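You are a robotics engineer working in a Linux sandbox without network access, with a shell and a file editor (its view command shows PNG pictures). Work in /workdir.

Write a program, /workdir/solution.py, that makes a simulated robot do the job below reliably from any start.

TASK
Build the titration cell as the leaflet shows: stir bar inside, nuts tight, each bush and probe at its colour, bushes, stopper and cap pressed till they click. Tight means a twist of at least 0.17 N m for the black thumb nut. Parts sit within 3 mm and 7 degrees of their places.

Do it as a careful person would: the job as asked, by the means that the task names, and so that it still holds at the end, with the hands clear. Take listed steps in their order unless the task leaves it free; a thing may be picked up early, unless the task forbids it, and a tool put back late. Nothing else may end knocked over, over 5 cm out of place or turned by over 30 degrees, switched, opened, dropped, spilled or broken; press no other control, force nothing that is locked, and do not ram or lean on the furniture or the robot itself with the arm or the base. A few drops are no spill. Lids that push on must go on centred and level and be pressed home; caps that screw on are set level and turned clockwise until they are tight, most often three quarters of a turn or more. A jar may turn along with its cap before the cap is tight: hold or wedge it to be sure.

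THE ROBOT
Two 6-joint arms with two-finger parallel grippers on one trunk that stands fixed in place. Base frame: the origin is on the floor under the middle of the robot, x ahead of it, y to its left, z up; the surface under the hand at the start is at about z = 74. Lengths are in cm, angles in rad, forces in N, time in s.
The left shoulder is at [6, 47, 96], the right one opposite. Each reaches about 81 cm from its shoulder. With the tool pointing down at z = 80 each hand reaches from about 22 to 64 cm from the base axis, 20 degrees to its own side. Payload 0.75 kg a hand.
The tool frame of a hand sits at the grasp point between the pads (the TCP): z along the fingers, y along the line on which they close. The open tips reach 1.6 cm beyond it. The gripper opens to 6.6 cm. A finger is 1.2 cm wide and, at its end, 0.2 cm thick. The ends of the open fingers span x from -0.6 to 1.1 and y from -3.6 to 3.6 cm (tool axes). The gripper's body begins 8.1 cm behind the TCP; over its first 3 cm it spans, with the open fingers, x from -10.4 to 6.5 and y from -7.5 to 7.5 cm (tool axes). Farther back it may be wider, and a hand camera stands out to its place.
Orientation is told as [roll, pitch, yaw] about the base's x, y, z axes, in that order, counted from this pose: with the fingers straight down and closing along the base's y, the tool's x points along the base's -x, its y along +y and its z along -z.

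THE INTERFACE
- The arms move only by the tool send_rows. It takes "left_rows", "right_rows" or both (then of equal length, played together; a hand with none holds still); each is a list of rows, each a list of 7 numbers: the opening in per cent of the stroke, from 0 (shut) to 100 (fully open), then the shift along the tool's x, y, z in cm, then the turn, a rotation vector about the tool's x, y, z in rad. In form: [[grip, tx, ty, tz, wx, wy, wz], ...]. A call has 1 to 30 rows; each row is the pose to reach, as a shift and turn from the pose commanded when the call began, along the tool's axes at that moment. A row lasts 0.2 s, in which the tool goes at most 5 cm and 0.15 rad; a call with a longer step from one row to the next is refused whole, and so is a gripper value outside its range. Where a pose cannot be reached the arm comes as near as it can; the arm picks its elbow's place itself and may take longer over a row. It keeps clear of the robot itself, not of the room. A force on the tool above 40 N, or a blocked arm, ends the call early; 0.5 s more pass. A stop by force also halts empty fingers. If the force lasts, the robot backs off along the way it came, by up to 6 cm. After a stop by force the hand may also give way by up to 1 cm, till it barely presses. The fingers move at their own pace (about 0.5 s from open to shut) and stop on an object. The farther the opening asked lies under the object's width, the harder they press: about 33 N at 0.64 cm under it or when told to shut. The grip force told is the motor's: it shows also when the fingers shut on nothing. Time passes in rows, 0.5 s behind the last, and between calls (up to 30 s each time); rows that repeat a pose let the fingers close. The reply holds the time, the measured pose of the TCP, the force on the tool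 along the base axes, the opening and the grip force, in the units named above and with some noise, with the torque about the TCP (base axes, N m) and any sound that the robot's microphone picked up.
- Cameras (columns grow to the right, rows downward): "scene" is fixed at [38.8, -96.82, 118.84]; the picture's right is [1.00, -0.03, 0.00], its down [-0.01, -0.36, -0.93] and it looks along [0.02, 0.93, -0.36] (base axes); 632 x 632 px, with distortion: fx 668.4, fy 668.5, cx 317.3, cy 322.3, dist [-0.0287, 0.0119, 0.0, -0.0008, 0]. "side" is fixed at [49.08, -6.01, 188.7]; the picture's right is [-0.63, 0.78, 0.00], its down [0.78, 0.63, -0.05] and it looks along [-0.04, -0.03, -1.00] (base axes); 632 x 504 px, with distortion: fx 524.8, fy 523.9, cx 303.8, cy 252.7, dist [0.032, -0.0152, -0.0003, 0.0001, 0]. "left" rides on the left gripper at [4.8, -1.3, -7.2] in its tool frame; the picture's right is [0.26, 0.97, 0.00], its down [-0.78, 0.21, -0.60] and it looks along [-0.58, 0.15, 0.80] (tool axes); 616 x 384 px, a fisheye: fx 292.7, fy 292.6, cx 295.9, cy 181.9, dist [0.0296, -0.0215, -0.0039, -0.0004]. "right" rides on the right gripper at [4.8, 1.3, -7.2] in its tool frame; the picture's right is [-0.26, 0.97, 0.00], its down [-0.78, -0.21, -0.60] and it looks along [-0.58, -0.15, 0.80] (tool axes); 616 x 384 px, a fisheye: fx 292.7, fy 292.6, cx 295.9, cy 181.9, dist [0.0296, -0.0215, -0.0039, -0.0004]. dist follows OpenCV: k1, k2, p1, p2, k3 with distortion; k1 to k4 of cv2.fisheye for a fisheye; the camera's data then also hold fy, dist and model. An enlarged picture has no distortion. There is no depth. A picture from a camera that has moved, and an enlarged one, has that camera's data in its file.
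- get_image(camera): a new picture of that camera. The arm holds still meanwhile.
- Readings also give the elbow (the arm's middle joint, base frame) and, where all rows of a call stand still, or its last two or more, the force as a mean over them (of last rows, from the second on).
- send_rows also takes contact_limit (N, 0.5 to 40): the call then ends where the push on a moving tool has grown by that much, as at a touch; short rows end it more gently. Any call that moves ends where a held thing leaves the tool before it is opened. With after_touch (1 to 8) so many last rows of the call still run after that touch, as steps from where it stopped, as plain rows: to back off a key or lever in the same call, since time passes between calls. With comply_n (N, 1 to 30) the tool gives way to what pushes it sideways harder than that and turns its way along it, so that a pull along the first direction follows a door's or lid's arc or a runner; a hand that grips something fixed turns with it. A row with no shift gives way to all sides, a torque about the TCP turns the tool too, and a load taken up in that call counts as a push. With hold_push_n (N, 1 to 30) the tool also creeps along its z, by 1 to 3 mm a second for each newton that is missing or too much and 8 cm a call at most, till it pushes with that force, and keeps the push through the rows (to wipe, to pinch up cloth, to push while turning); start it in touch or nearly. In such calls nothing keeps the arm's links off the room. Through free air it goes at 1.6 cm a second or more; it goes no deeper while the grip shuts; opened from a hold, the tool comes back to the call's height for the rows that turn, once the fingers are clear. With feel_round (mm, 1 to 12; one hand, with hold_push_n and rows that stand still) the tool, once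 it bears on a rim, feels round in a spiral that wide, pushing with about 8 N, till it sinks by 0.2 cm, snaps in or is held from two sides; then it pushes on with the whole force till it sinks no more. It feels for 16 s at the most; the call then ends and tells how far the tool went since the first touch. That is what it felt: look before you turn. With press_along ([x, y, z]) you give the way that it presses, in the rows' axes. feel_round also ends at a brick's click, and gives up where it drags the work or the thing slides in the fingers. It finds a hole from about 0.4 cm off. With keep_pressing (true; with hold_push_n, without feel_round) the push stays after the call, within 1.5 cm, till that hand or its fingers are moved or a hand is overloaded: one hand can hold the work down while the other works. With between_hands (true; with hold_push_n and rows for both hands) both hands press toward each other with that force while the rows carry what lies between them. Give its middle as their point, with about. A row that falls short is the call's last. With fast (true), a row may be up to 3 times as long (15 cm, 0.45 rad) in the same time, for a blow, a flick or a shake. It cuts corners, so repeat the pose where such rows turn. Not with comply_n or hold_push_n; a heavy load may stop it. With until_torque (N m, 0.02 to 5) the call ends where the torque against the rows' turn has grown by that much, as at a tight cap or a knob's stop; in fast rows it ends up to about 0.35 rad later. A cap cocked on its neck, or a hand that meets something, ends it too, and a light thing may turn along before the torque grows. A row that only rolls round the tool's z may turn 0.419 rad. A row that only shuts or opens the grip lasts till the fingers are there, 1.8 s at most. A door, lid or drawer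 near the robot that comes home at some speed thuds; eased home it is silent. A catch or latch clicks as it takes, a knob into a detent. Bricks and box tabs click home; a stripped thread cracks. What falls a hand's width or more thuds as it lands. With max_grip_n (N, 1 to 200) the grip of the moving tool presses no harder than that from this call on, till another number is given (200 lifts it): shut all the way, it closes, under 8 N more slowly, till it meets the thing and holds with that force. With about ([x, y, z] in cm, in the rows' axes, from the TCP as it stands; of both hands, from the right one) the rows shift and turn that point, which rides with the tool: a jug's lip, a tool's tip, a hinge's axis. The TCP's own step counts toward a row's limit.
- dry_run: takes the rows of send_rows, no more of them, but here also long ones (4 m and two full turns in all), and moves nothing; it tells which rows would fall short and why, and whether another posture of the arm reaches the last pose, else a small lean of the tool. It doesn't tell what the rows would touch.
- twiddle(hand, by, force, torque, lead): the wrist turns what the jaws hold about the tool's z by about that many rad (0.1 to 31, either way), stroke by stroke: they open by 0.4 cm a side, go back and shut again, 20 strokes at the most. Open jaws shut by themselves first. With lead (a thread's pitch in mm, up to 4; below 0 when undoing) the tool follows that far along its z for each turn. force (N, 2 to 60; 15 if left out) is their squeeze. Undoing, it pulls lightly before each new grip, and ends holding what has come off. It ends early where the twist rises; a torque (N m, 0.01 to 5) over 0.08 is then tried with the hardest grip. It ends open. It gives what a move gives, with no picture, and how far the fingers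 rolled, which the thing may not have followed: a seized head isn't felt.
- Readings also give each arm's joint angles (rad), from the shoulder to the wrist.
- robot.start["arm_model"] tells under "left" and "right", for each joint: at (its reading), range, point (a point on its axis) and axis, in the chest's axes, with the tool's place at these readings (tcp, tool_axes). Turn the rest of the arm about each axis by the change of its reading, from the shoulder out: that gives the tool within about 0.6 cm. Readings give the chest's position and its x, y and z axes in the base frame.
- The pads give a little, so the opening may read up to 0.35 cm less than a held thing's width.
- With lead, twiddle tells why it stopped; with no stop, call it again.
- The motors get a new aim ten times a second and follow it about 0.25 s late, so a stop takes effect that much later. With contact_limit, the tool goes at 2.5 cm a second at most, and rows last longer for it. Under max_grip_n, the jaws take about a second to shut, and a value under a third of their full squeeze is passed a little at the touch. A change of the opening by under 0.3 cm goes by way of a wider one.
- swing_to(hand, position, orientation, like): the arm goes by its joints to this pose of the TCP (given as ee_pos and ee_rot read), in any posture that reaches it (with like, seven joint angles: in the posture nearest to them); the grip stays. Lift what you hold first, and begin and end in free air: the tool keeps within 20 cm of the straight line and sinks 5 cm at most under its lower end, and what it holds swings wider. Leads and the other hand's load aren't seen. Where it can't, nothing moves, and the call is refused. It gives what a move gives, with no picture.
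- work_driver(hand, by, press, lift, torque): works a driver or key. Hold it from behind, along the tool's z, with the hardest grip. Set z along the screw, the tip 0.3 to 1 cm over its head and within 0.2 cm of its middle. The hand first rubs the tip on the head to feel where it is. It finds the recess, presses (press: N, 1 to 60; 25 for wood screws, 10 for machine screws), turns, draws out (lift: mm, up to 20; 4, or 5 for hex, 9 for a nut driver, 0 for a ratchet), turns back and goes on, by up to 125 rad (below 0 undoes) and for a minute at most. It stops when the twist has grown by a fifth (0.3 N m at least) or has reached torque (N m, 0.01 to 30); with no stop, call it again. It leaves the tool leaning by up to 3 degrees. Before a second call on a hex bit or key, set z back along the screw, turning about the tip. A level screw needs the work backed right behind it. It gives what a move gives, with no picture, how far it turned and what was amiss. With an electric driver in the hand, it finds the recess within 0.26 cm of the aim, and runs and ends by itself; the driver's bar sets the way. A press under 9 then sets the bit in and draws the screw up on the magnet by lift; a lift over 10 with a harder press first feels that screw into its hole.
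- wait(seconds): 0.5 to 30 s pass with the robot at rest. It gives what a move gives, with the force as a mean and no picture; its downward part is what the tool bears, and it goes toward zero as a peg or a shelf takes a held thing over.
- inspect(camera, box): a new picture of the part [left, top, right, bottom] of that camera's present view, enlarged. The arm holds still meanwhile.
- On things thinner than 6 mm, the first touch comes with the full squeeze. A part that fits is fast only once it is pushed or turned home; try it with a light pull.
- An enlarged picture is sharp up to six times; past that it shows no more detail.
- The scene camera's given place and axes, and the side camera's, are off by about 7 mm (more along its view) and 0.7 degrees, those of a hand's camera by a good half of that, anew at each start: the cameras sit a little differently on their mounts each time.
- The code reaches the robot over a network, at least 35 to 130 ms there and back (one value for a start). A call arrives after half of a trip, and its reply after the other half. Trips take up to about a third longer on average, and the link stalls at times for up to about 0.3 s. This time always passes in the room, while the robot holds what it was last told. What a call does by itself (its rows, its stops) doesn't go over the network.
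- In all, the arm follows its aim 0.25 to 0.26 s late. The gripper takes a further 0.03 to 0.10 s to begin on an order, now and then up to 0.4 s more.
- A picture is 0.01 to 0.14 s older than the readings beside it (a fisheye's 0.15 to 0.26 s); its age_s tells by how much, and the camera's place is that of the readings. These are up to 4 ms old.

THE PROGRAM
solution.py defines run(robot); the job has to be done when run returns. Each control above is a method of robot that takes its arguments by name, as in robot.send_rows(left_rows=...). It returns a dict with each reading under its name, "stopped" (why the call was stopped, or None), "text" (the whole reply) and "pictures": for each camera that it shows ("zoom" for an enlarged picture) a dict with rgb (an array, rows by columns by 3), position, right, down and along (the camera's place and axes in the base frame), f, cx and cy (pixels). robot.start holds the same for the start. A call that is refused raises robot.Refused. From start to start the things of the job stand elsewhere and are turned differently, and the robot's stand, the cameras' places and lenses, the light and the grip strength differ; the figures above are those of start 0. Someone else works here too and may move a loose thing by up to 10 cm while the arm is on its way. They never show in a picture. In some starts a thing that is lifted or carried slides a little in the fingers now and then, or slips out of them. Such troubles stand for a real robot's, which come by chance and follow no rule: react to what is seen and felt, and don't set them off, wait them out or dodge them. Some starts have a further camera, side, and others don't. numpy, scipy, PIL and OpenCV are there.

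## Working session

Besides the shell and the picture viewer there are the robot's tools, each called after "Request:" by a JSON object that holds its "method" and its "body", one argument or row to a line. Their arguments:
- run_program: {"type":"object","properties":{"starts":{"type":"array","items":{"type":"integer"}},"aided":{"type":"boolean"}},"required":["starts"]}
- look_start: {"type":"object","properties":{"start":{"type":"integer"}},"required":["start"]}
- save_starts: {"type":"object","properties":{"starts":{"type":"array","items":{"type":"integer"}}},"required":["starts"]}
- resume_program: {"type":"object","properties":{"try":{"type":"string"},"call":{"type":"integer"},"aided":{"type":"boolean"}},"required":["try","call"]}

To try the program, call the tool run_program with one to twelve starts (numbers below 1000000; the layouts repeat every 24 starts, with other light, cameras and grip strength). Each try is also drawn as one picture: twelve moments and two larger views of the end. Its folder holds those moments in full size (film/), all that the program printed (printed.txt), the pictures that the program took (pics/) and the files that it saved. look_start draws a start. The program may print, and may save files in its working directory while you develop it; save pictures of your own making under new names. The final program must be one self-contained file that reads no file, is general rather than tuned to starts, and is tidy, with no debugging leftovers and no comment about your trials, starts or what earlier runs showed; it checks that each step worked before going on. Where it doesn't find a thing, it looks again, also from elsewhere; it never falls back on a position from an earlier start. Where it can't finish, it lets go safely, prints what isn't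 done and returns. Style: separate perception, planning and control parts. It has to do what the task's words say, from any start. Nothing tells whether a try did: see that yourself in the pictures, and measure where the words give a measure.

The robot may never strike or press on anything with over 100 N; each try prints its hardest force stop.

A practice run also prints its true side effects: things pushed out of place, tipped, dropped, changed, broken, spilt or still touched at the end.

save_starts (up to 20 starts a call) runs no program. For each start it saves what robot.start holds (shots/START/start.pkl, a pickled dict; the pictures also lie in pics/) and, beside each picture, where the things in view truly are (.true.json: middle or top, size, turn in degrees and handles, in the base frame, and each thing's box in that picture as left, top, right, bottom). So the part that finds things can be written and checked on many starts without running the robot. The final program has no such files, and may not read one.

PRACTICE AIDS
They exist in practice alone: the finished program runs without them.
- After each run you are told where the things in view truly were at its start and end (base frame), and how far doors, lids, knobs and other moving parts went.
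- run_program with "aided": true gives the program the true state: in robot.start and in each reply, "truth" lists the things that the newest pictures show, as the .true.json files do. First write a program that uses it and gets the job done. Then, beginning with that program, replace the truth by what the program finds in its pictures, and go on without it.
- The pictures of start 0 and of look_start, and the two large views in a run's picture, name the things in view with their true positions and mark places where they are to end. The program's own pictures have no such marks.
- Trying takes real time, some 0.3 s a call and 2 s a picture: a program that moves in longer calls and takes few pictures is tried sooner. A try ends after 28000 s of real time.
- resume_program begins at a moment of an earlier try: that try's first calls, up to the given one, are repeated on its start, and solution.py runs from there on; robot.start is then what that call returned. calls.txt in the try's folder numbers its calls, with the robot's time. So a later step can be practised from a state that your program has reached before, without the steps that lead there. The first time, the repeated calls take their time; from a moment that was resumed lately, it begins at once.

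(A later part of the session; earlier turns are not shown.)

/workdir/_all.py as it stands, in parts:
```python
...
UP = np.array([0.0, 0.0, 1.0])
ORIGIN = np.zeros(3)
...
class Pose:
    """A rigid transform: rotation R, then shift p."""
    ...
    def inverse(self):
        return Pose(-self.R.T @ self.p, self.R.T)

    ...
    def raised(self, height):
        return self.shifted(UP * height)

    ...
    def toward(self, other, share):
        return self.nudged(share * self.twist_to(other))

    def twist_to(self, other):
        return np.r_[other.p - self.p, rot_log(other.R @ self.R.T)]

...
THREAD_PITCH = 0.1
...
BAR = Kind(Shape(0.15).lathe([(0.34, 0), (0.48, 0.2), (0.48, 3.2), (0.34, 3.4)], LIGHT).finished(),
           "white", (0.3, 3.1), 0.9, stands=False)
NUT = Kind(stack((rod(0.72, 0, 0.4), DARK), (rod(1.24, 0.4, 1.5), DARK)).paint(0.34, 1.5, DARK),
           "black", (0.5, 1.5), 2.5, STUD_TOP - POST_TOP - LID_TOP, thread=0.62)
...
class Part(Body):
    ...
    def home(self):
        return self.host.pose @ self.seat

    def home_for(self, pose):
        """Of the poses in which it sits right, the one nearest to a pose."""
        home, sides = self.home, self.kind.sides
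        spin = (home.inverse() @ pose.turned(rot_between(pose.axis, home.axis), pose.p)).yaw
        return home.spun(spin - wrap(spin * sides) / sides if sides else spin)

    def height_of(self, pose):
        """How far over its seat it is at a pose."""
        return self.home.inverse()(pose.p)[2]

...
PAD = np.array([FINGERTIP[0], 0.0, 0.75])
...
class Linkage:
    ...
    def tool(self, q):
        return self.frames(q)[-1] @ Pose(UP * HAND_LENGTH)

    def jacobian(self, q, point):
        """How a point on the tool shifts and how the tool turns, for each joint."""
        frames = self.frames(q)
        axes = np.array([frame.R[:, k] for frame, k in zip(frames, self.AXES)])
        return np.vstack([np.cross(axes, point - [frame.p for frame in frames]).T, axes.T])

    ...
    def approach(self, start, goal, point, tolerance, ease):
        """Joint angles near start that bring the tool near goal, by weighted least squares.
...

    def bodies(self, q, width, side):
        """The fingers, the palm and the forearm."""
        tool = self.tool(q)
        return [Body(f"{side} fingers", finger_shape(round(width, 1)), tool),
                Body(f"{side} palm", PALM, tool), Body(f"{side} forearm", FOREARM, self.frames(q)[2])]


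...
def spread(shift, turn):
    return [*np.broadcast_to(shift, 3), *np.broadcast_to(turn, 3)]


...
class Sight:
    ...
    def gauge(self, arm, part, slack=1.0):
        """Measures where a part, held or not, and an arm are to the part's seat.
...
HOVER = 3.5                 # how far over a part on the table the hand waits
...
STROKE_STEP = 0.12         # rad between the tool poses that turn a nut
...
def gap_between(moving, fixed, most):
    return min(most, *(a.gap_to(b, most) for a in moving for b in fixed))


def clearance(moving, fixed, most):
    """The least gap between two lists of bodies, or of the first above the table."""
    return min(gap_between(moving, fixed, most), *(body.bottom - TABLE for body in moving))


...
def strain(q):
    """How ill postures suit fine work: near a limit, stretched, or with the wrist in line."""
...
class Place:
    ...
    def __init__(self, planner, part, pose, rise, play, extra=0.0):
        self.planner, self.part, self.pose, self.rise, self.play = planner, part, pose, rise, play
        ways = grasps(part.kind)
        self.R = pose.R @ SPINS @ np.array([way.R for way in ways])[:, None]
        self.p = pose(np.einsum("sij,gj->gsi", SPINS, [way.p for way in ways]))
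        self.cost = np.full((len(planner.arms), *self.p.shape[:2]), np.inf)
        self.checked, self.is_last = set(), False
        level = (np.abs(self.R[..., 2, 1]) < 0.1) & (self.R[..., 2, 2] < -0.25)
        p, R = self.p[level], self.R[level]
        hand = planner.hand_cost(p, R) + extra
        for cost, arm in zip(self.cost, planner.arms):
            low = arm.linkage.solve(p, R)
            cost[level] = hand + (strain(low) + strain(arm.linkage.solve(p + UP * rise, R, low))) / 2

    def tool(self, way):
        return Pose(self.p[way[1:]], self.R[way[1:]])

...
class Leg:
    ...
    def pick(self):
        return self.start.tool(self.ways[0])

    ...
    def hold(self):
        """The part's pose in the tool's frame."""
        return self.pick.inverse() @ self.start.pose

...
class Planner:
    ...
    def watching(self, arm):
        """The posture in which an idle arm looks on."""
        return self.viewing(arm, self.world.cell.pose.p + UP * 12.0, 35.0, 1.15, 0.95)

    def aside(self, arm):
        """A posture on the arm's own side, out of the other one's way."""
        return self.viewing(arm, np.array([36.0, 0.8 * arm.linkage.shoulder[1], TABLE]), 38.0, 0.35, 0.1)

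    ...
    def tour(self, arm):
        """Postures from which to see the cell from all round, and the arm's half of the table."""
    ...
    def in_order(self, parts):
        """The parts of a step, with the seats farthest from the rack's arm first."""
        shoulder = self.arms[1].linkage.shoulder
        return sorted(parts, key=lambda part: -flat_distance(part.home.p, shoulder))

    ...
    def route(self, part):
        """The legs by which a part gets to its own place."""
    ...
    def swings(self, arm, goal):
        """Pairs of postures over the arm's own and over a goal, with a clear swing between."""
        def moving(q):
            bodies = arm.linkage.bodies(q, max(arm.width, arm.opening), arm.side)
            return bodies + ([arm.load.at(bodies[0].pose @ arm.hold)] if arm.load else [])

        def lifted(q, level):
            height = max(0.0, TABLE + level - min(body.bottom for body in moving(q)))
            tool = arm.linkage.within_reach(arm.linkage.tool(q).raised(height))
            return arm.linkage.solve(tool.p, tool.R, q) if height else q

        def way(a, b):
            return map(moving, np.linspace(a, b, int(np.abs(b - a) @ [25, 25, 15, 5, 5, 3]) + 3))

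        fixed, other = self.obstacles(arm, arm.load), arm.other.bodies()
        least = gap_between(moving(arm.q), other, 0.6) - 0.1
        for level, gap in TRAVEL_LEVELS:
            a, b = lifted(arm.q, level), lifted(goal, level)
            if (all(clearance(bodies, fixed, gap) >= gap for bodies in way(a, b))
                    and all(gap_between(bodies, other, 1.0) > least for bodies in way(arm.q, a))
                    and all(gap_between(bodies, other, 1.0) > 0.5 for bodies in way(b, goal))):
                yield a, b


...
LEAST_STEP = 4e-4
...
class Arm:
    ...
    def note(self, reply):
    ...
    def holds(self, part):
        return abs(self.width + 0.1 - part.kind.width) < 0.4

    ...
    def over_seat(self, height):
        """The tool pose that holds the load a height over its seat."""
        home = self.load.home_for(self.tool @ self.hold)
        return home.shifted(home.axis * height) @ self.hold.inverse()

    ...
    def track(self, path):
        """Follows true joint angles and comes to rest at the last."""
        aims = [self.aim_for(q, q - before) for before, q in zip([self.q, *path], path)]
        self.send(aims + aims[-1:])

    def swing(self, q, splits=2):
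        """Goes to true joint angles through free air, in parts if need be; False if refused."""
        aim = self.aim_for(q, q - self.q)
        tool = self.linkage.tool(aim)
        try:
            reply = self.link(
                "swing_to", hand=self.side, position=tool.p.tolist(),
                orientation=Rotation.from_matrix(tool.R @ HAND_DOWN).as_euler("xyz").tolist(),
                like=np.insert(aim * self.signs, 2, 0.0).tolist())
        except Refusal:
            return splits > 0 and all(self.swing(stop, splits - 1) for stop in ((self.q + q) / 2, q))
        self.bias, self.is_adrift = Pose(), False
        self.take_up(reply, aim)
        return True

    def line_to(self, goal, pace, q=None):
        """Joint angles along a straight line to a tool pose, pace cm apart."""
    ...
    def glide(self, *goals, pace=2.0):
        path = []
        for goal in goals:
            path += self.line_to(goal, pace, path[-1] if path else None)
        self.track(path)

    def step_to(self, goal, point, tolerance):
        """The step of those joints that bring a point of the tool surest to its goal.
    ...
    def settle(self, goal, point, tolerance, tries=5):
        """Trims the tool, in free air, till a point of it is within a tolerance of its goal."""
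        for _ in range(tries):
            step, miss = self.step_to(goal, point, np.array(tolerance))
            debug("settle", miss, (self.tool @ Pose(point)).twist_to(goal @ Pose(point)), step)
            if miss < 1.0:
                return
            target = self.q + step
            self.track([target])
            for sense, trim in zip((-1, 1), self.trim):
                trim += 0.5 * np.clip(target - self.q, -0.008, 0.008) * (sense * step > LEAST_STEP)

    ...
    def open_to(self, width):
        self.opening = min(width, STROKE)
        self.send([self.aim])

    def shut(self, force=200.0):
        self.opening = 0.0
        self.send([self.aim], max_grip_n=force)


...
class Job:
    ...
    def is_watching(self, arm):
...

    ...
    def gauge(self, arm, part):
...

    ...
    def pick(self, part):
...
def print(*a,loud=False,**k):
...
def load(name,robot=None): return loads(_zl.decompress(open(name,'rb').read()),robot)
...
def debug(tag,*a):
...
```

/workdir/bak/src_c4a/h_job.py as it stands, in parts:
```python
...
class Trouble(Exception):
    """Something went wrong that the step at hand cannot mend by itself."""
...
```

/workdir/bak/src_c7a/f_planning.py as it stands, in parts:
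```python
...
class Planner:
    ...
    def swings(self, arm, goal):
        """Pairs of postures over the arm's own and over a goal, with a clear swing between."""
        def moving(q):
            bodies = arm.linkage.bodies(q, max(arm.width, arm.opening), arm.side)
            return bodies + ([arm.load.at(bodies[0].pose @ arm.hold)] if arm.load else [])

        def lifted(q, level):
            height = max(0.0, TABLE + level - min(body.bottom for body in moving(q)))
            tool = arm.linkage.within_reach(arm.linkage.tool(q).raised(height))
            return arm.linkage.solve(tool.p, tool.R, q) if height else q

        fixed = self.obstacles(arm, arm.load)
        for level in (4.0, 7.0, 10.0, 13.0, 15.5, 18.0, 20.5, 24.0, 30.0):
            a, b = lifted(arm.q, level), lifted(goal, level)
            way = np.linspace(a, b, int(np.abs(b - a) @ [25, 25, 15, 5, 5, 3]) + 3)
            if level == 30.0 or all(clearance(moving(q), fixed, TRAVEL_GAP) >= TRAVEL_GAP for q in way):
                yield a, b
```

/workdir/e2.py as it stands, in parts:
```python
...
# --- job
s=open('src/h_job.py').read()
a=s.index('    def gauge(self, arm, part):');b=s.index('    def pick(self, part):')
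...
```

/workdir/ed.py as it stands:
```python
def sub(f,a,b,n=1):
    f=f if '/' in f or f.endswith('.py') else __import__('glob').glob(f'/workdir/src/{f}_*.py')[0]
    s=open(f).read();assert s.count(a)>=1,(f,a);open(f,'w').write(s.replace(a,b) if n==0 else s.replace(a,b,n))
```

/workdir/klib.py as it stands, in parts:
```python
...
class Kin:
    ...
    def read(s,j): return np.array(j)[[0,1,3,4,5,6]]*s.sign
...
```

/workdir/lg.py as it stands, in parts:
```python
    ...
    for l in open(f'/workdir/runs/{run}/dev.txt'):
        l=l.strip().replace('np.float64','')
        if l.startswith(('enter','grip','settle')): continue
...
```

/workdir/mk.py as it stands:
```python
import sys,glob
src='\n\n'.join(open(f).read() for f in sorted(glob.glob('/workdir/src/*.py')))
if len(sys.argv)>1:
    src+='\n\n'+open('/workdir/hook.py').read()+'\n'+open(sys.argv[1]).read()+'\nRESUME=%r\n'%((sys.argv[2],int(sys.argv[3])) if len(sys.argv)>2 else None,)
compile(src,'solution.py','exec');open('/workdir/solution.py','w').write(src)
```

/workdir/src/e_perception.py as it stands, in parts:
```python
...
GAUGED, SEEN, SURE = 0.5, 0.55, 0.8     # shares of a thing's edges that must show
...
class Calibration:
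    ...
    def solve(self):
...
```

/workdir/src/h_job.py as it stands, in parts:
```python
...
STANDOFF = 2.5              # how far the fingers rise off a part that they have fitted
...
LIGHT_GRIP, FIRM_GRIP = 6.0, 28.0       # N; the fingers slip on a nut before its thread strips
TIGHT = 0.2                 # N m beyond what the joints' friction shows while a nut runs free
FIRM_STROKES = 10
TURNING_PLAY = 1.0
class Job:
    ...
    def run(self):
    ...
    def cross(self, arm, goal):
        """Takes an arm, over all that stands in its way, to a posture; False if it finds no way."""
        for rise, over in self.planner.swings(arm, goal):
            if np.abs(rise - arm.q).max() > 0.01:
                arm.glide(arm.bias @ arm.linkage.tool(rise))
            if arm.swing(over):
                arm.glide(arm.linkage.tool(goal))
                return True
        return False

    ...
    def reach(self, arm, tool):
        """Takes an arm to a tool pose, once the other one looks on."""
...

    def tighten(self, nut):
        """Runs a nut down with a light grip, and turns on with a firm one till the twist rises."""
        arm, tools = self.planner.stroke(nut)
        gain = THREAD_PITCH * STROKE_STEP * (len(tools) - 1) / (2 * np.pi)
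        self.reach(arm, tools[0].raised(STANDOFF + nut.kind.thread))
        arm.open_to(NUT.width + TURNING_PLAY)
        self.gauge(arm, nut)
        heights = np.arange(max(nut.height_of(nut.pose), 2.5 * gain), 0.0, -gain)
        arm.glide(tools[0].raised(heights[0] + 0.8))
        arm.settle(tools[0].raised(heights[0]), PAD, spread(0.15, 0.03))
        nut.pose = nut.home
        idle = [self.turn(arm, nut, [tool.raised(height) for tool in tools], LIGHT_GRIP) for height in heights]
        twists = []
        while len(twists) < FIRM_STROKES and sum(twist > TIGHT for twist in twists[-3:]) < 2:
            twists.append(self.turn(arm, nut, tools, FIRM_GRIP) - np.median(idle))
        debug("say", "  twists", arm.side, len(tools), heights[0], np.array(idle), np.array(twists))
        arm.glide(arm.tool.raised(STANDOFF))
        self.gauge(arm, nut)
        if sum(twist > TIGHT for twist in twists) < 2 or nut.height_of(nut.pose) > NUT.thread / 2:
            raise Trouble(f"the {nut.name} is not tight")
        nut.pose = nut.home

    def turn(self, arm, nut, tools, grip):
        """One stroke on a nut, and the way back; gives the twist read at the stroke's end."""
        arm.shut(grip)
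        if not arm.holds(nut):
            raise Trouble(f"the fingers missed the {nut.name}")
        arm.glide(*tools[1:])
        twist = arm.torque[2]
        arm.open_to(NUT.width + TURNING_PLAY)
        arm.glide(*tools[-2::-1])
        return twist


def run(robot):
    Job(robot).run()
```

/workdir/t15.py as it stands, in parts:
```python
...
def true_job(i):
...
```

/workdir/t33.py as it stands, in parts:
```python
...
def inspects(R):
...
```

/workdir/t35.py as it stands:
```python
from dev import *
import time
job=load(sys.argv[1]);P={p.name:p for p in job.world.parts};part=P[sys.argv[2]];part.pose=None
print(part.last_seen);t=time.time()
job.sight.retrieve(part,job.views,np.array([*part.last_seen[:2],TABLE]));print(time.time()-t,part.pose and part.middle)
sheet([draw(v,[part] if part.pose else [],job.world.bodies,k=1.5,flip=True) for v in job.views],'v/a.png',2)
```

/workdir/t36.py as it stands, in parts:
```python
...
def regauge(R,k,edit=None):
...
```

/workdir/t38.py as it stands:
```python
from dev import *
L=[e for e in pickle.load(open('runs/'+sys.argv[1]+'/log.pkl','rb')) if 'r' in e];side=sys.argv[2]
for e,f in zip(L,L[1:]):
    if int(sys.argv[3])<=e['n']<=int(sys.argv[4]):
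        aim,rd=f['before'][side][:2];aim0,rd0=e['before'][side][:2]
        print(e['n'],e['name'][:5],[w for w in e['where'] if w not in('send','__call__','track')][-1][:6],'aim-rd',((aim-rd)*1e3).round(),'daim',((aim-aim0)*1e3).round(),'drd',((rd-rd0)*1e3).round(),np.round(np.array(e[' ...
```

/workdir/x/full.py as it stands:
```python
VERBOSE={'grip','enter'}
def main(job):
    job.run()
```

```bash
cd /workdir; export OMP_NUM_THREADS=1; sed -i "s/np.round(np.array(e\['r'\]\[side+'_joint angles'\])\[2\],3)/rd.round(2)/" t38.py; python3 t38.py 025_start1 right 903 947
```

```text
903 send_ press aim-rd [ 0. -0. -6. -5. -2.  3.] daim [ -0.   6. -14.  -2.  13.   0.] drd [0. 0. 0. 0. 0. 0.] [ 0.67  0.77  1.03  0.05  0.85 -0.14]
904 send_ open_t aim-rd [ 0. -0. -6. -5. -3.  3.] daim [0. 0. 0. 0. 0. 0.] drd [-0.  0. -1. -0.  1.  0.] [ 0.67  0.77  1.03  0.05  0.85 -0.14]
905 send_ glide aim-rd [  1. -40.  -9.   1.  -3.  -1.] daim [ -0. -62. -54.  -4.  66.   7.] drd [ -1. -22. -51. -10.  66.  12.] [ 0.67  0.75  0.98  0.04  0.92 -0.13]
906 inspe zoom aim-rd [  1. -40.  -9.   1.  -3.  -1.] daim [0. 0. 0. 0. 0. 0.] drd [0. 0. 0. 0. 0. 0.] [ 0.67  0.75  0.98  0.04  0.92 -0.13]
907 inspe zoom aim-rd [  1. -40.  -9.   1.  -3.  -1.] daim [0. 0. 0. 0. 0. 0.] drd [0. 0. 0. 0. 0. 0.] [ 0.67  0.75  0.98  0.04  0.92 -0.13]
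908 send_ glide aim-rd [ -0. -39. -10.  -2.  -3.   3.] daim [  -0.  -21. -131.  -13.  145.   17.] drd [   0.  -23. -130.   -9.  145.   13.] [ 0.67  0.73  0.85  0.03  1.06 -0.12]
909 swing swing aim-rd [ -3. -18.   5. -18. -12.  24.] daim [-222. -977. 1535. -448. -730.  656.] drd [-220. -997. 1519. -433. -721.  635.] [ 0.45 -0.27  2.37 -0.4   0.34  0.52]
910 send_ glide aim-rd [ -2.  -4.  -3. -18.   9.  11.] daim [    1.   572.   157. -2470.   103.  2515.] drd [    0.   559.   165. -2471.    82.  2527.] [ 0.45  0.29  2.54 -2.88  0.43  3.04]
911 send_ open_t aim-rd [-1. -5. -3. -9.  8.  9.] daim [0. 0. 0. 0. 0. 0.] drd [-1.  1.  0. -9.  1.  2.] [ 0.45  0.29  2.54 -2.88  0.43  3.05]
912 inspe zoom aim-rd [-1. -5. -3. -9.  8.  9.] daim [0. 0. 0. 0. 0. 0.] drd [0. 0. 0. 0. 0. 0.] [ 0.45  0.29  2.54 -2.88  0.43  3.05]
913 send_ glide aim-rd [-11.   5.  -8. -51.  20.  45.] daim [  4. 155. -18. -60. 131.  40.] drd [ 14. 144. -13. -17. 120.   4.] [ 0.47  0.44  2.52 -2.9   0.55  3.05]
914 send_ settle aim-rd [-20. -11.  -3. -67.  18.  66.] daim [  0. -16.   4.   8. -16.  21.] drd [  9.   0.  -1.  24. -14.   0.] [ 0.48  0.44  2.52 -2.88  0.53  3.05]
915 send_ settle aim-rd [-16. -11.  -3. -60.  23.  55.] daim [  4.   0.  -1.  22.   7. -11.] drd [ 0.  0. -1. 15.  2.  0.] [ 0.48  0.44  2.52 -2.86  0.53  3.05]
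916 send_ settle aim-rd [-18. -10.  -3. -57.  25.  55.] daim [-2.  0. -1.  3.  3.  0.] drd [ 0. -0. -1. -0.  1.  0.] [ 0.48  0.44  2.52 -2.86  0.54  3.05]
917 send_ settle aim-rd [-21. -10.  -1. -71.  26.  59.] daim [-4. -0. -1. -3.  2.  3.] drd [-1. -1. -3. 11.  1.  0.] [ 0.48  0.44  2.52 -2.85  0.54  3.05]
918 send_ settle aim-rd [-22. -10.   0. -74.  26.  69.] daim [ -9.  -1.  -3. -17. -17.  11.] drd [ -8.  -1.  -4. -14. -16.   0.] [ 0.47  0.44  2.51 -2.87  0.52  3.05]
919 send_ shut aim-rd [-22. -11.   1. -73.  20.  69.] daim [0. 0. 0. 0. 0. 0.] drd [-0.  1. -1. -1.  6.  0.] [ 0.47  0.44  2.51 -2.87  0.53  3.05]
920 send_ glide aim-rd [ -3. -23.   3.  10.   3. -11.] daim [  12. -161.   15.  172. -147. -180.] drd [  -7. -149.   13.   88. -129. -100.] [ 0.46  0.29  2.53 -2.78  0.4   2.95]
921 send_ glide aim-rd [  2. -28. -13.  14.   4. -15.] daim [   -6.  -547.  -189.  2325.     0. -2382.] drd [  -11.  -541.  -174.  2321.    -1. -2377.] [ 0.45 -0.25  2.35 -0.46  0.4   0.57]
922 swing swing aim-rd [  1.  -9. -15.   3.  -0.  -3.] daim [  252.  1127. -1639.   482.   480.  -672.] drd [  253.  1108. -1637.   493.   485.  -684.] [ 0.7   0.85  0.72  0.03  0.88 -0.11]
923 send_ glide aim-rd [ -3. -11.   2.   1.  -8.  -2.] daim [-10.   6.  92.   6. -97.  -9.] drd [ -6.   8.  76.   8. -90. -11.] [ 0.7   0.86  0.79  0.04  0.79 -0.12]
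924 inspe zoom aim-rd [ -3. -11.   2.   1.  -8.  -2.] daim [0. 0. 0. 0. 0. 0.] drd [0. 0. 0. 0. 0. 0.] [ 0.7   0.86  0.79  0.04  0.79 -0.12]
925 inspe zoom aim-rd [ -3. -11.   2.   1.  -8.  -2.] daim [0. 0. 0. 0. 0. 0.] drd [0. 0. 0. 0. 0. 0.] [ 0.7   0.86  0.79  0.04  0.79 -0.12]
926 send_ glide aim-rd [ -1. -42.   1.  10.  -7.  -8.] daim [-20. -38.  39.  43. -55. -20.] drd [-22.  -7.  40.  33. -56. -14.] [ 0.68  0.85  0.83  0.08  0.73 -0.14]
927 send_ settle aim-rd [ -3.  -2. -14.   7.   0. -11.] daim [  -8.   46.  -13.   90.   19. -117.] drd [  -6.    6.    2.   93.   12. -114.] [ 0.67  0.86  0.83  0.17  0.75 -0.25]
928 send_ settle aim-rd [ -2. -22. -11.   7.  -6.  -4.] daim [ -6. -20.   2.  32.  -6. -53.] drd [ -7.   0.  -1.  32.   0. -59.] [ 0.66  0.86  0.83  0.2   0.75 -0.31]
929 send_ settle aim-rd [ -2. -22. -12.   8.  -5.  -8.] daim [ -7.   0.  -1.  38.   6. -54.] drd [ -7.  -0.  -0.  38.   5. -51.] [ 0.65  0.86  0.83  0.24  0.75 -0.36]
930 send_ settle aim-rd [ -2.  -2. -16.   6.   4.  -4.] daim [ -7.  23.  -0.  39.  -2. -51.] drd [ -7.   4.   4.  40. -10. -54.] [ 0.65  0.87  0.84  0.28  0.74 -0.41]
931 send_ settle aim-rd [ -3. -21. -13.  -0.   7.   3.] daim [ -7. -20.   4.  36.   6. -47.] drd [ -7.  -1.   1.  42.   2. -55.] [ 0.64  0.86  0.84  0.32  0.74 -0.47]
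932 send_ settle aim-rd [ -5.   1. -24.   1.   6.  -4.] daim [ -7.  47. -68.  -9.  71. -21.] drd [ -4.  25. -58. -10.  72. -13.] [ 0.64  0.89  0.78  0.31  0.82 -0.48]
933 send_ enter aim-rd [-9.  1. -9. -6.  9. -1.] daim [ -4.   5.  10. -10.  -3.  14.] drd [-0.  4. -5. -3. -6. 11.] [ 0.64  0.89  0.78  0.31  0.81 -0.47]
934 send_ glide aim-rd [ 4.  5.  9. -8. -5.  0.] daim [ 23.   3.  22. -33. -36.  32.] drd [ 10.  -1.   5. -32. -22.  31.] [ 0.65  0.89  0.78  0.28  0.79 -0.44]
935 send_ glide aim-rd [  3.   7.  13.   1.   3. -13.] daim [  4.   0.  20.  15. -25.  -8.] drd [  5.  -2.  16.   7. -33.   6.] [ 0.65  0.89  0.8   0.28  0.76 -0.43]
936 wait take_s aim-rd [  3.   7.  12.  -0.   4. -12.] daim [0. 0. 0. 0. 0. 0.] drd [ 0.  0.  1.  1. -2. -0.] [ 0.65  0.89  0.8   0.28  0.75 -0.43]
937 send_ glide aim-rd [ -2. -42. -16.   1.   0.   1.] daim [-12. -56. -59. -33.  33.  50.] drd [ -8.  -7. -31. -34.  37.  37.] [ 0.64  0.88  0.77  0.25  0.79 -0.4 ]
938 inspe zoom aim-rd [ -2. -42. -16.   1.   0.   1.] daim [0. 0. 0. 0. 0. 0.] drd [0. 0. 0. 0. 0. 0.] [ 0.64  0.88  0.77  0.25  0.79 -0.4 ]
939 inspe zoom aim-rd [ -2. -42. -16.   1.   0.   1.] daim [0. 0. 0. 0. 0. 0.] drd [0. 0. 0. 0. 0. 0.] [ 0.64  0.88  0.77  0.25  0.79 -0.4 ]
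940 send_ glide aim-rd [  1. -41.   1.  12.  -9. -13.] daim [  14.  -80.  233.  120. -229. -122.] drd [  11.  -80.  217.  108. -220. -108.] [ 0.66  0.8   0.98  0.36  0.57 -0.51]
941 send_ settle aim-rd [ -0.  -2. -20.  -6.   3.   7.] daim [-10.  44. -14.  -4.  12.   4.] drd [ -9.   4.   6.  14.   0. -16.] [ 0.65  0.81  0.99  0.37  0.57 -0.52]
942 send_ settle aim-rd [ -1. -22. -16.   1.   2.   0.] daim [ -9. -19.   6.  57.   0. -72.] drd [ -8.   0.   3.  50.   1. -65.] [ 0.64  0.81  0.99  0.42  0.57 -0.59]
943 send_ settle aim-rd [ -3. -21. -15.   4.   3.   3.] daim [ -8.   0.   3.  56.   1. -62.] drd [ -6.  -0.   1.  53.  -0. -65.] [ 0.63  0.81  0.99  0.47  0.57 -0.65]
944 send_ settle aim-rd [ -2. -21. -14.  -1.   8.   3.] daim [ -6.  -0.   1.  39.  11. -50.] drd [ -7.  -0.   1.  44.   6. -50.] [ 0.63  0.81  0.99  0.52  0.58 -0.7 ]
945 send_ settle aim-rd [ -5.   8. -47.  -5.  20.   4.] daim [ -7.  38. -45. -10.  53. -21.] drd [ -5.   9. -13.  -5.  41. -22.] [ 0.62  0.82  0.98  0.51  0.62 -0.72]
946 send_ settle aim-rd [ -4.   8. -43.  -5.  20.   7.] daim [ -5.  18. -40.  -5.  48.  -9.] drd [ -5.  18. -43.  -5.  48. -12.] [ 0.62  0.83  0.94  0.51  0.67 -0.73]
947 send_ enter aim-rd [ -8.   7. -14.  -8.   4.   4.] daim [ -5.   1.  25.  -5. -12.   7.] drd [-1.  2. -4. -3.  4. 11.] [ 0.62  0.84  0.93  0.51  0.67 -0.72]
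```

```bash
cd /workdir; export OMP_NUM_THREADS=1; cat > t39.py <<'E'
from t36 import *
R='runs/025_start1';n,sight,arm,part,views,slack=regauge(R,55);sight.gauge(arm,part,slack)
L={e['n']:e for e in pickle.load(open(R+'/log.pkl','rb')) if 'r' in e}
kind, tip = arm.load.kind, arm.hold.p
goal=arm.over_seat(kind.entry)
path=arm.line_to(goal, 9.0);mouth=path[-1];print(arm.q,path,goal.twist_to(arm.bias@arm.linkage.tool(mouth)))
lift = np.eye(6)[1] / arm.linkage.jacobian(mouth, arm.linkage.tool(mouth)(tip))[2, 1]
poise = arm.bias @ arm.linkage.tool(mouth + 0.4 * lift)
print(part.home_for(poise@arm.hold).twist_to(poise@arm.hold))
for m in (940,941,942):
    arm.note(L[m]['r']);s,miss=arm.step_to(poise,tip,np.array(spread((0.06, 0.06, 0.25), (0.02, 0.02,0.1))))
    print((arm.tool@Pose(tip)).twist_to(poise@Pose(tip)),s*1e3,miss)
E
python3 t39.py
```

```text
  gauge#1 cap [0.95 0.82 0.79 0.86]
[ 0.63  0.88  0.76  0.29  0.79 -0.44] [array([ 0.64,  0.81,  0.99,  0.41,  0.56, -0.56])] [ 0.  0.  0. -0.  0. -0.]
[ 0.02  0.02  1.2   0.   -0.   -0.  ]
[-0.04  0.03 -0.19  0.   -0.    0.  ] [ 0.    2.97  0.    4.52  0.   -5.88] 1.127764756073664
[-0.24  0.48  0.32  0.01 -0.01  0.  ] [  0.    0.    0.   51.6   0.  -65.9] 9.018160079586922
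[-0.3   0.51  0.25 -0.   -0.   -0.02] [  0.     0.     0.    56.55   0.   -62.12] 9.945243649473376
```

```bash
cd /workdir; export OMP_NUM_THREADS=1; cat > e1.py <<'E'
from ed import sub
sub('c','''    def bodies(self, q, width, side):''','''    def straight_way(self, a, b):
        """Postures between two, with the tool on a straight line and the wrist never flipping."""
        start, end = self.tool(a), self.tool(b)
        shares = np.linspace(0, 1, int(np.linalg.norm(end.p - start.p) / 2.0 + np.abs(b - a).max() / 0.2) + 2)
        return [self.approach(a + share * (b - a), start.toward(end, share), ORIGIN, spread(0.02, 0.05), 0.1)
                for share in shares[1:]]

    def bodies(self, q, width, side):''')
sub('g','''        self.bias, self.is_adrift = Pose(), False
''','''        self.bias, self.trim, self.is_adrift = Pose(), self.trim / 2, False
''')
sub('g','(sense * step > LEAST_STEP)','(sense * step > -LEAST_STEP)')
sub('h','''                arm.glide(arm.bias @ arm.linkage.tool(rise))
            if arm.swing(over):
                arm.glide(arm.linkage.tool(goal))
''','''                arm.track(arm.linkage.straight_way(arm.q, rise))
            if arm.swing(over):
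                arm.track(arm.linkage.straight_way(arm.q, goal))
''')
sub('f','''            low = arm.linkage.solve(p, R)
            cost[level] = hand + (strain(low) + strain(arm.linkage.solve(p + UP * rise, R, low))) / 2
''','''            low = arm.linkage.solve(p, R)
            high = arm.linkage.solve(p + UP * rise, R, low)
            flips = np.where(low[:, 4] * high[:, 4] > 0, (low[:, 3] - high[:, 3]) ** 2, np.inf)
            cost[level] = hand + flips + (strain(low) + strain(high)) / 2
''')
sub('f','''        def way(a, b):
            return map(moving, np.linspace(a, b, int(np.abs(b - a) @ [25, 25, 15, 5, 5, 3]) + 3))

        fixed, other''','''        def passes_other(a, b, gap):
            return all(gap_between(moving(q), other, 1.0) > gap for q in arm.linkage.straight_way(a, b))

        fixed, other''')
sub('f','''            if (all(clearance(bodies, fixed, gap) >= gap for bodies in way(a, b))
                    and all(gap_between(bodies, other, 1.0) > least for bodies in way(arm.q, a))
                    and all(gap_between(bodies, other, 1.0) > 0.5 for bodies in way(b, goal))):
''','''            way = np.linspace(a, b, int(np.abs(b - a) @ [25, 25, 15, 5, 5, 3]) + 3)
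            if (all(clearance(moving(q), fixed, gap) >= gap for q in way)
                    and passes_other(arm.q, a, least) and passes_other(b, goal, 0.5)):
''')
s=open('src/h_job.py').read()
a=s.index('    def tighten(self, nut):');b=s.index('def run(robot):')
s=s[:a]+'''    def tighten(self, nut):
        """Runs a nut down its thread, wrenches it tight and checks that it is down."""
        arm, tools = self.planner.stroke(nut)
        self.reach(arm, tools[0].raised(STANDOFF + NUT.thread))
        arm.open_to(NUT.width + TURNING_PLAY)
        self.gauge(arm, nut)
        height, nut.pose = max(nut.height_of(nut.pose), 0.0), nut.home
        self.run_down(arm, nut, tools, height)
        is_tight = self.wrench(arm, nut, tools[:len(tools) // 2 + 4])
        arm.glide(arm.tool.raised(STANDOFF))
        self.gauge(arm, nut)
        if not is_tight or nut.height_of(nut.pose) > NUT.thread / 2:
            raise Trouble(f"the {nut.name} is not tight")
        nut.pose = nut.home

    def run_down(self, arm, nut, tools, height):
        """Turns a nut from a height on its thread till it is snug; then the light grip slips."""
        gain = THREAD_PITCH * STROKE_STEP * (len(tools) - 1) / (2 * np.pi)
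        arm.glide(tools[0].raised(height + 0.8))
        arm.settle(tools[0].raised(height), PAD, spread(0.15, 0.03))
        for left in np.arange(height, -0.06, -gain):
            stroke = [tool.raised(max(left, 0.0)) for tool in tools]
            self.take_nut(arm, nut, LIGHT_GRIP)
            arm.glide(*stroke[1:])
            arm.open_to(NUT.width + TURNING_PLAY)
            arm.glide(*stroke[-2::-1])

    def wrench(self, arm, nut, tools):
        """Turns a snug nut on in small steps; True once two of them have met the twist of a tight one.

        What the joints' friction shows as twist is first read in the same steps with open fingers.
        """
        def twist_at(tool):
            arm.glide(tool)
            return arm.torque[2]

        steps, twists = tools[-6:], []
        arm.glide(*tools[1:-6])
        friction = np.maximum([twist_at(tool) for tool in steps], 0.0)
        debug("say", "  friction", arm.side, friction)
        for _ in range(FIRM_STROKES):
            arm.glide(*tools[-2:-9:-1], tools[-7])
            self.take_nut(arm, nut, FIRM_GRIP)
            for tool, idle in zip(steps, friction):
                twists.append(twist_at(tool) - idle)
                is_tight = sum(twist > TIGHT for twist in twists) > 1
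                if is_tight:
                    break
            arm.open_to(NUT.width + TURNING_PLAY)
            debug("say", "  twists", np.array(twists[-6:]))
            if is_tight:
                return True
        return False

    def take_nut(self, arm, nut, grip):
        arm.shut(grip)
        if not arm.holds(nut):
            raise Trouble(f"the fingers missed the {nut.name}")


'''+s[b:]
open('src/h_job.py','w').write(s)
sub('h','''TIGHT = 0.2                 # N m beyond what the joints' friction shows while a nut runs free
FIRM_STROKES = 10''','''TIGHT = 0.23                # N m, with room for the error of the reading
FIRM_STROKES = 6''')
E
python3 e1.py; cat t31.py | head -30; for s in 0.1 0.2 0.3; do sed -i "s/Unknown(v, spread([0-9.]*, 1e-4))/Unknown(v, spread($s, 1e-4))/" src/e_perception.py; for f in 1/find_0110 8/find_0084 11/find_0088; do python3 t35.py runs/025_start$f.bin "stir bar" | grep matches | sed 's/np.float64//g; s/array//g'; done; done
```

```text
from t15 import *
for i in eval(sys.argv[1]):
    j=true_job(i);p=j.world.parts[0];t=time.time();legs=j.planner.route(p)
    if not legs: print(i,'NONE');continue
    l=legs[-1];g=l.goal;tool=l.end.tool(l.ways[1])
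    print(i,j.world.cell.pose.p[:2],'+'.join(map(show,legs)),'cost %.1f'%sum(l.cost-LEG_COST for l in legs),'fall %.1f'%(p.at(g).bottom-p.home.p[2]),'ahead %.1f'%flat_distance(p.at(g).middle,p.home.p),'slope %.2f'%(g.tilt-np.pi/2),'lean %.0f'%np.degrees(np.pi-tool.tilt),'bend %.2f'%(l.arm.linkage.solve(tool.p,tool.R)[2]-ELBOW_STRAIGHT),'%.0fs'%(time.time()-t),flush=True)
  matches [(0.62, (0.74), ([58.9, -4.2, 78.3])), (0.6, (0.54), ([51.8, -1.3, 77.9]))]
  matches [(0.67, (0.86), ([48.7, -9. , 78.3])), (0.62, (0.28), ([42.1, -6.2, 77.9]))]
  matches [(0.62, (0.87), ([ 48.8, -10.2,  78.3]))]
  matches [(0.87, (0.35), ([65.5,  7. , 74.5])), (0.62, (0.74), ([58.9, -4.1, 78.3])), (0.57, (0.54), ([51.8, -1.2, 77.9]))]
  matches [(0.74, (0.86), ([48.8, -8.9, 78.3])), (0.62, (0.28), ([42.1, -6.3, 77.9]))]
  matches [(0.61, (0.87), ([ 48.8, -10.2,  78.3]))]
  matches [(0.63, (0.74), ([58.9, -4.1, 78.3])), (0.57, (0.54), ([51.8, -1.2, 77.9]))]
  matches [(0.74, (0.86), ([48.8, -8.9, 78.3])), (0.65, (0.28), ([42.1, -6.3, 77.9]))]
  matches [(0.61, (0.87), ([ 48.8, -10.2,  78.3]))]
```

```bash
cd /workdir; export OMP_NUM_THREADS=1; sed -i "s/Unknown(v, spread([0-9.]*, 1e-4))/Unknown(v, spread(0.1, 1e-4))/" src/e_perception.py; cat > e1.py <<'E'
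from ed import sub
sub('h','tools[:len(tools) // 2 + 4])','tools[:len(tools) // 2 + 4][-8:])')
sub('h','''        steps, twists = tools[-6:], []
        arm.glide(*tools[1:-6])
''','''        (lead, start, *steps), twists = tools, []
        arm.glide(lead, start)
''')
sub('h','arm.glide(*tools[-2:-9:-1], tools[-7])','arm.glide(lead, start)')
sub('e','''                    found += [(share, merit, pose)] * (share > SEEN)
''','''                    found += [(share, merit, pose)] * (share + 0.3 * merit > SEEN + 0.12)
''')
E
python3 e1.py; cat t15.py | head -50; ls t*.py | tr '\n' ' '
```

```text
from dev import *
import tab,time
C={**pickle.load(open('cells0.pkl','rb')),**pickle.load(open('cells1.pkl','rb'))};C[15]=np.array([48,10,74.])
NAME={'long stir bar':'stir bar','cell lid':'lid','blue electrode':'blue probe','yellow temperature probe':'yellow probe','red dosing tip':'red probe','green gas frit':'green probe','orange drying tube':'orange probe','orange drying tube cap':'cap','purple stopper':'stopper'}
class R:
    Refused=Exception
def true_job(i):
    R.start=pickle.load(open(f'shots/{i}/start.pkl','rb'));j=Job(R);w=j.world
    w.cell.pose=Pose([round((C[i][0]-3)/5)*5+3,round(C[i][1]/5)*5,74]);P={p.name:p for p in w.parts};nuts=['left thumb nut','right thumb nut']
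    for t in tab.truth(i):
        n=nuts.pop(0) if 'nut' in t['name'] else NAME.get(t['name'],t['name'].replace('port ',''));p=P[n]
        pose=Pose(R=rot_z(np.radians(t['yaw'])+(np.pi/2 if n=='lid' else 0)))@list(p.kind.rests.values())[0]
        p.pose=pose.shifted((t['centre']-p.at(pose).middle)*[1,1,0]+UP*74)
    for p in w.parts:
        if p.pose is None: p.pose=Pose(w.cell.pose.p+[-18,-8*(1+w.parts.index(p)%3),0])@list(p.kind.rests.values())[0];print('unseen',p.name)
    w.fixtures=[rack_around([p.pose.p[:2] for p in w.parts if 'probe' in p.name]),Body('block',BLOCK,Pose(w.cell.pose.p+[-15,-17,0]))]
    w.ground=slab(outline(np.vstack([b.pose(b.shape.hull.corners) for b in w.bodies])[:,:2]),0,148)
    for a in j.arms: a.reading=j.planner.watching(a)
    return j
def show(l): return f"{l.arm.side[0].upper()}{np.degrees(np.pi-l.pick.tilt):.0f}"
if __name__=='__main__':
  for i in eval(sys.argv[1]):
    j=true_job(i);out=[];t0=time.time()
    for step in j.world.steps:
        for p in sorted(step,key=lambda p:-flat_distance(p.home.p,j.arms[1].linkage.shoulder)):
            t=time.time();legs=j.planner.route(p);n=''.join(x[0] for x in p.name.split())
            out.append(n+':'+('NONE' if not legs else '+'.join(map(show,legs))+f'={sum(l.cost-LEG_COST for l in legs):.1f}')+(f'({time.time()-t:.0f}s)' if time.time()-t>2 else ''))
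            p.pose=p.home if p.kind is not BAR else Pose(p.home.p)@BAR.rests['lying']
    print(i,j.world.cell.pose.p[:2],' '.join(out),round(time.time()-t0),flush=True)
t1.py t10.py t11.py t12.py t13.py t14.py t15.py t16.py t17.py t18.py t19.py t2.py t20.py t21.py t22.py t23.py t24.py t25.py t26.py t27.py t28.py t29.py t3.py t30.py t31.py t32.py t33.py t34.py t35.py t36.py t37.py t38.py t39.py t4.py t5.py t6.py t7.py t8.py t9.py tab.py 
```

```bash
cd /workdir; export OMP_NUM_THREADS=1; cat > t40.py <<'E'
from t15 import *
def put(a,q): a.reading=q
def cross(j,a,goal,notes):
    for r,o in j.planner.swings(a,goal):
        for x,y in((a.q,r),(o,goal)):
            w=np.array([x]+a.linkage.straight_way(x,y))
            if np.abs(np.diff(w,axis=0)).max()>0.3 or np.abs(w[-1]-y).max()>0.01: notes.append('jump%.2f'%np.abs(np.diff(w,axis=0)).max())
        put(a,goal);return True
    return False
def travel(j,a,goal,notes):
    if cross(j,a,goal,notes): return
    notes.append('aside')
    if not(cross(j,a.other,j.planner.aside(a.other),notes) and cross(j,a,goal,notes)): notes.append('STUCK');put(a,goal)
def reach(j,a,tool,notes):
    if not j.is_watching(a.other): travel(j,a.other,j.planner.watching(a.other),notes)
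    travel(j,a,a.linkage.solve(tool.p,tool.R),notes)
for i in eval(sys.argv[1]):
    j=true_job(i);out=[];t0=time.time();notes=[]
    for a in j.arms:
        for q in j.planner.tour(a):
            if not j.is_watching(a.other): travel(j,a.other,j.planner.watching(a.other),notes)
            travel(j,a,q,notes)
    out+=notes
    for step in j.world.steps:
        for p in j.planner.in_order(step):
            legs=j.planner.route(p);n=''.join(x[0] for x in p.name.split());notes=[]
            for l in legs:
                a=l.arm;reach(j,a,l.pick.raised(HOVER),notes);t=l.pick.raised(l.start.rise);put(a,a.linkage.solve(t.p,t.R,a.q));a.load,a.hold=p,l.hold;a.width=a.opening=p.kind.width
                reach(j,a,(l.goal@l.hold.inverse()).raised(l.end.rise),notes);p.pose=l.goal;a.load=None
                if not j.is_watching(a.other): notes.append('back' if cross(j,a.other,j.planner.watching(a.other),notes) else 'NOBACK')
            p.pose=p.home if p.kind is not BAR else Pose(p.home.p)@BAR.rests['lying']
            if p.kind is NUT:
                a,tools=j.planner.stroke(p);notes.append(f'{a.side[0]}{len(tools)}');reach(j,a,tools[0].raised(3.1),notes)
            out.append(n+':'+('NONE' if not legs else '+'.join(map(show,legs)))+''.join('<'+x+'>' for x in notes))
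    print(i,' '.join(out),round(time.time()-t0),flush=True)
E
python3 mk.py x/full.py; nohup python3 t40.py "range(24)" > t40.out 2>&1 &
sleep 45; cat t40.out
```

```text
0 sb:L20+R20<aside><back><aside> l:L28 ltn:L35<l27> rtn:L42<r27> ob:L20 bb:L42 gb:R28 yb:L28 rb:R28 s:L28 op:R35 bp:R35 gp:R28 yp:R28 rp:R20 c:R42 25
1 sb:L20+R35<aside><aside><back> l:L48 ltn:L42<l11> rtn:L20+R28<r19> ob:L48 bb:L20+R42<aside><aside><back> gb:R42 yb:R35 rb:R20 s:R35 op:R42 bp:R42 gp:R35 yp:R35 rp:R28 c:R42 16
```

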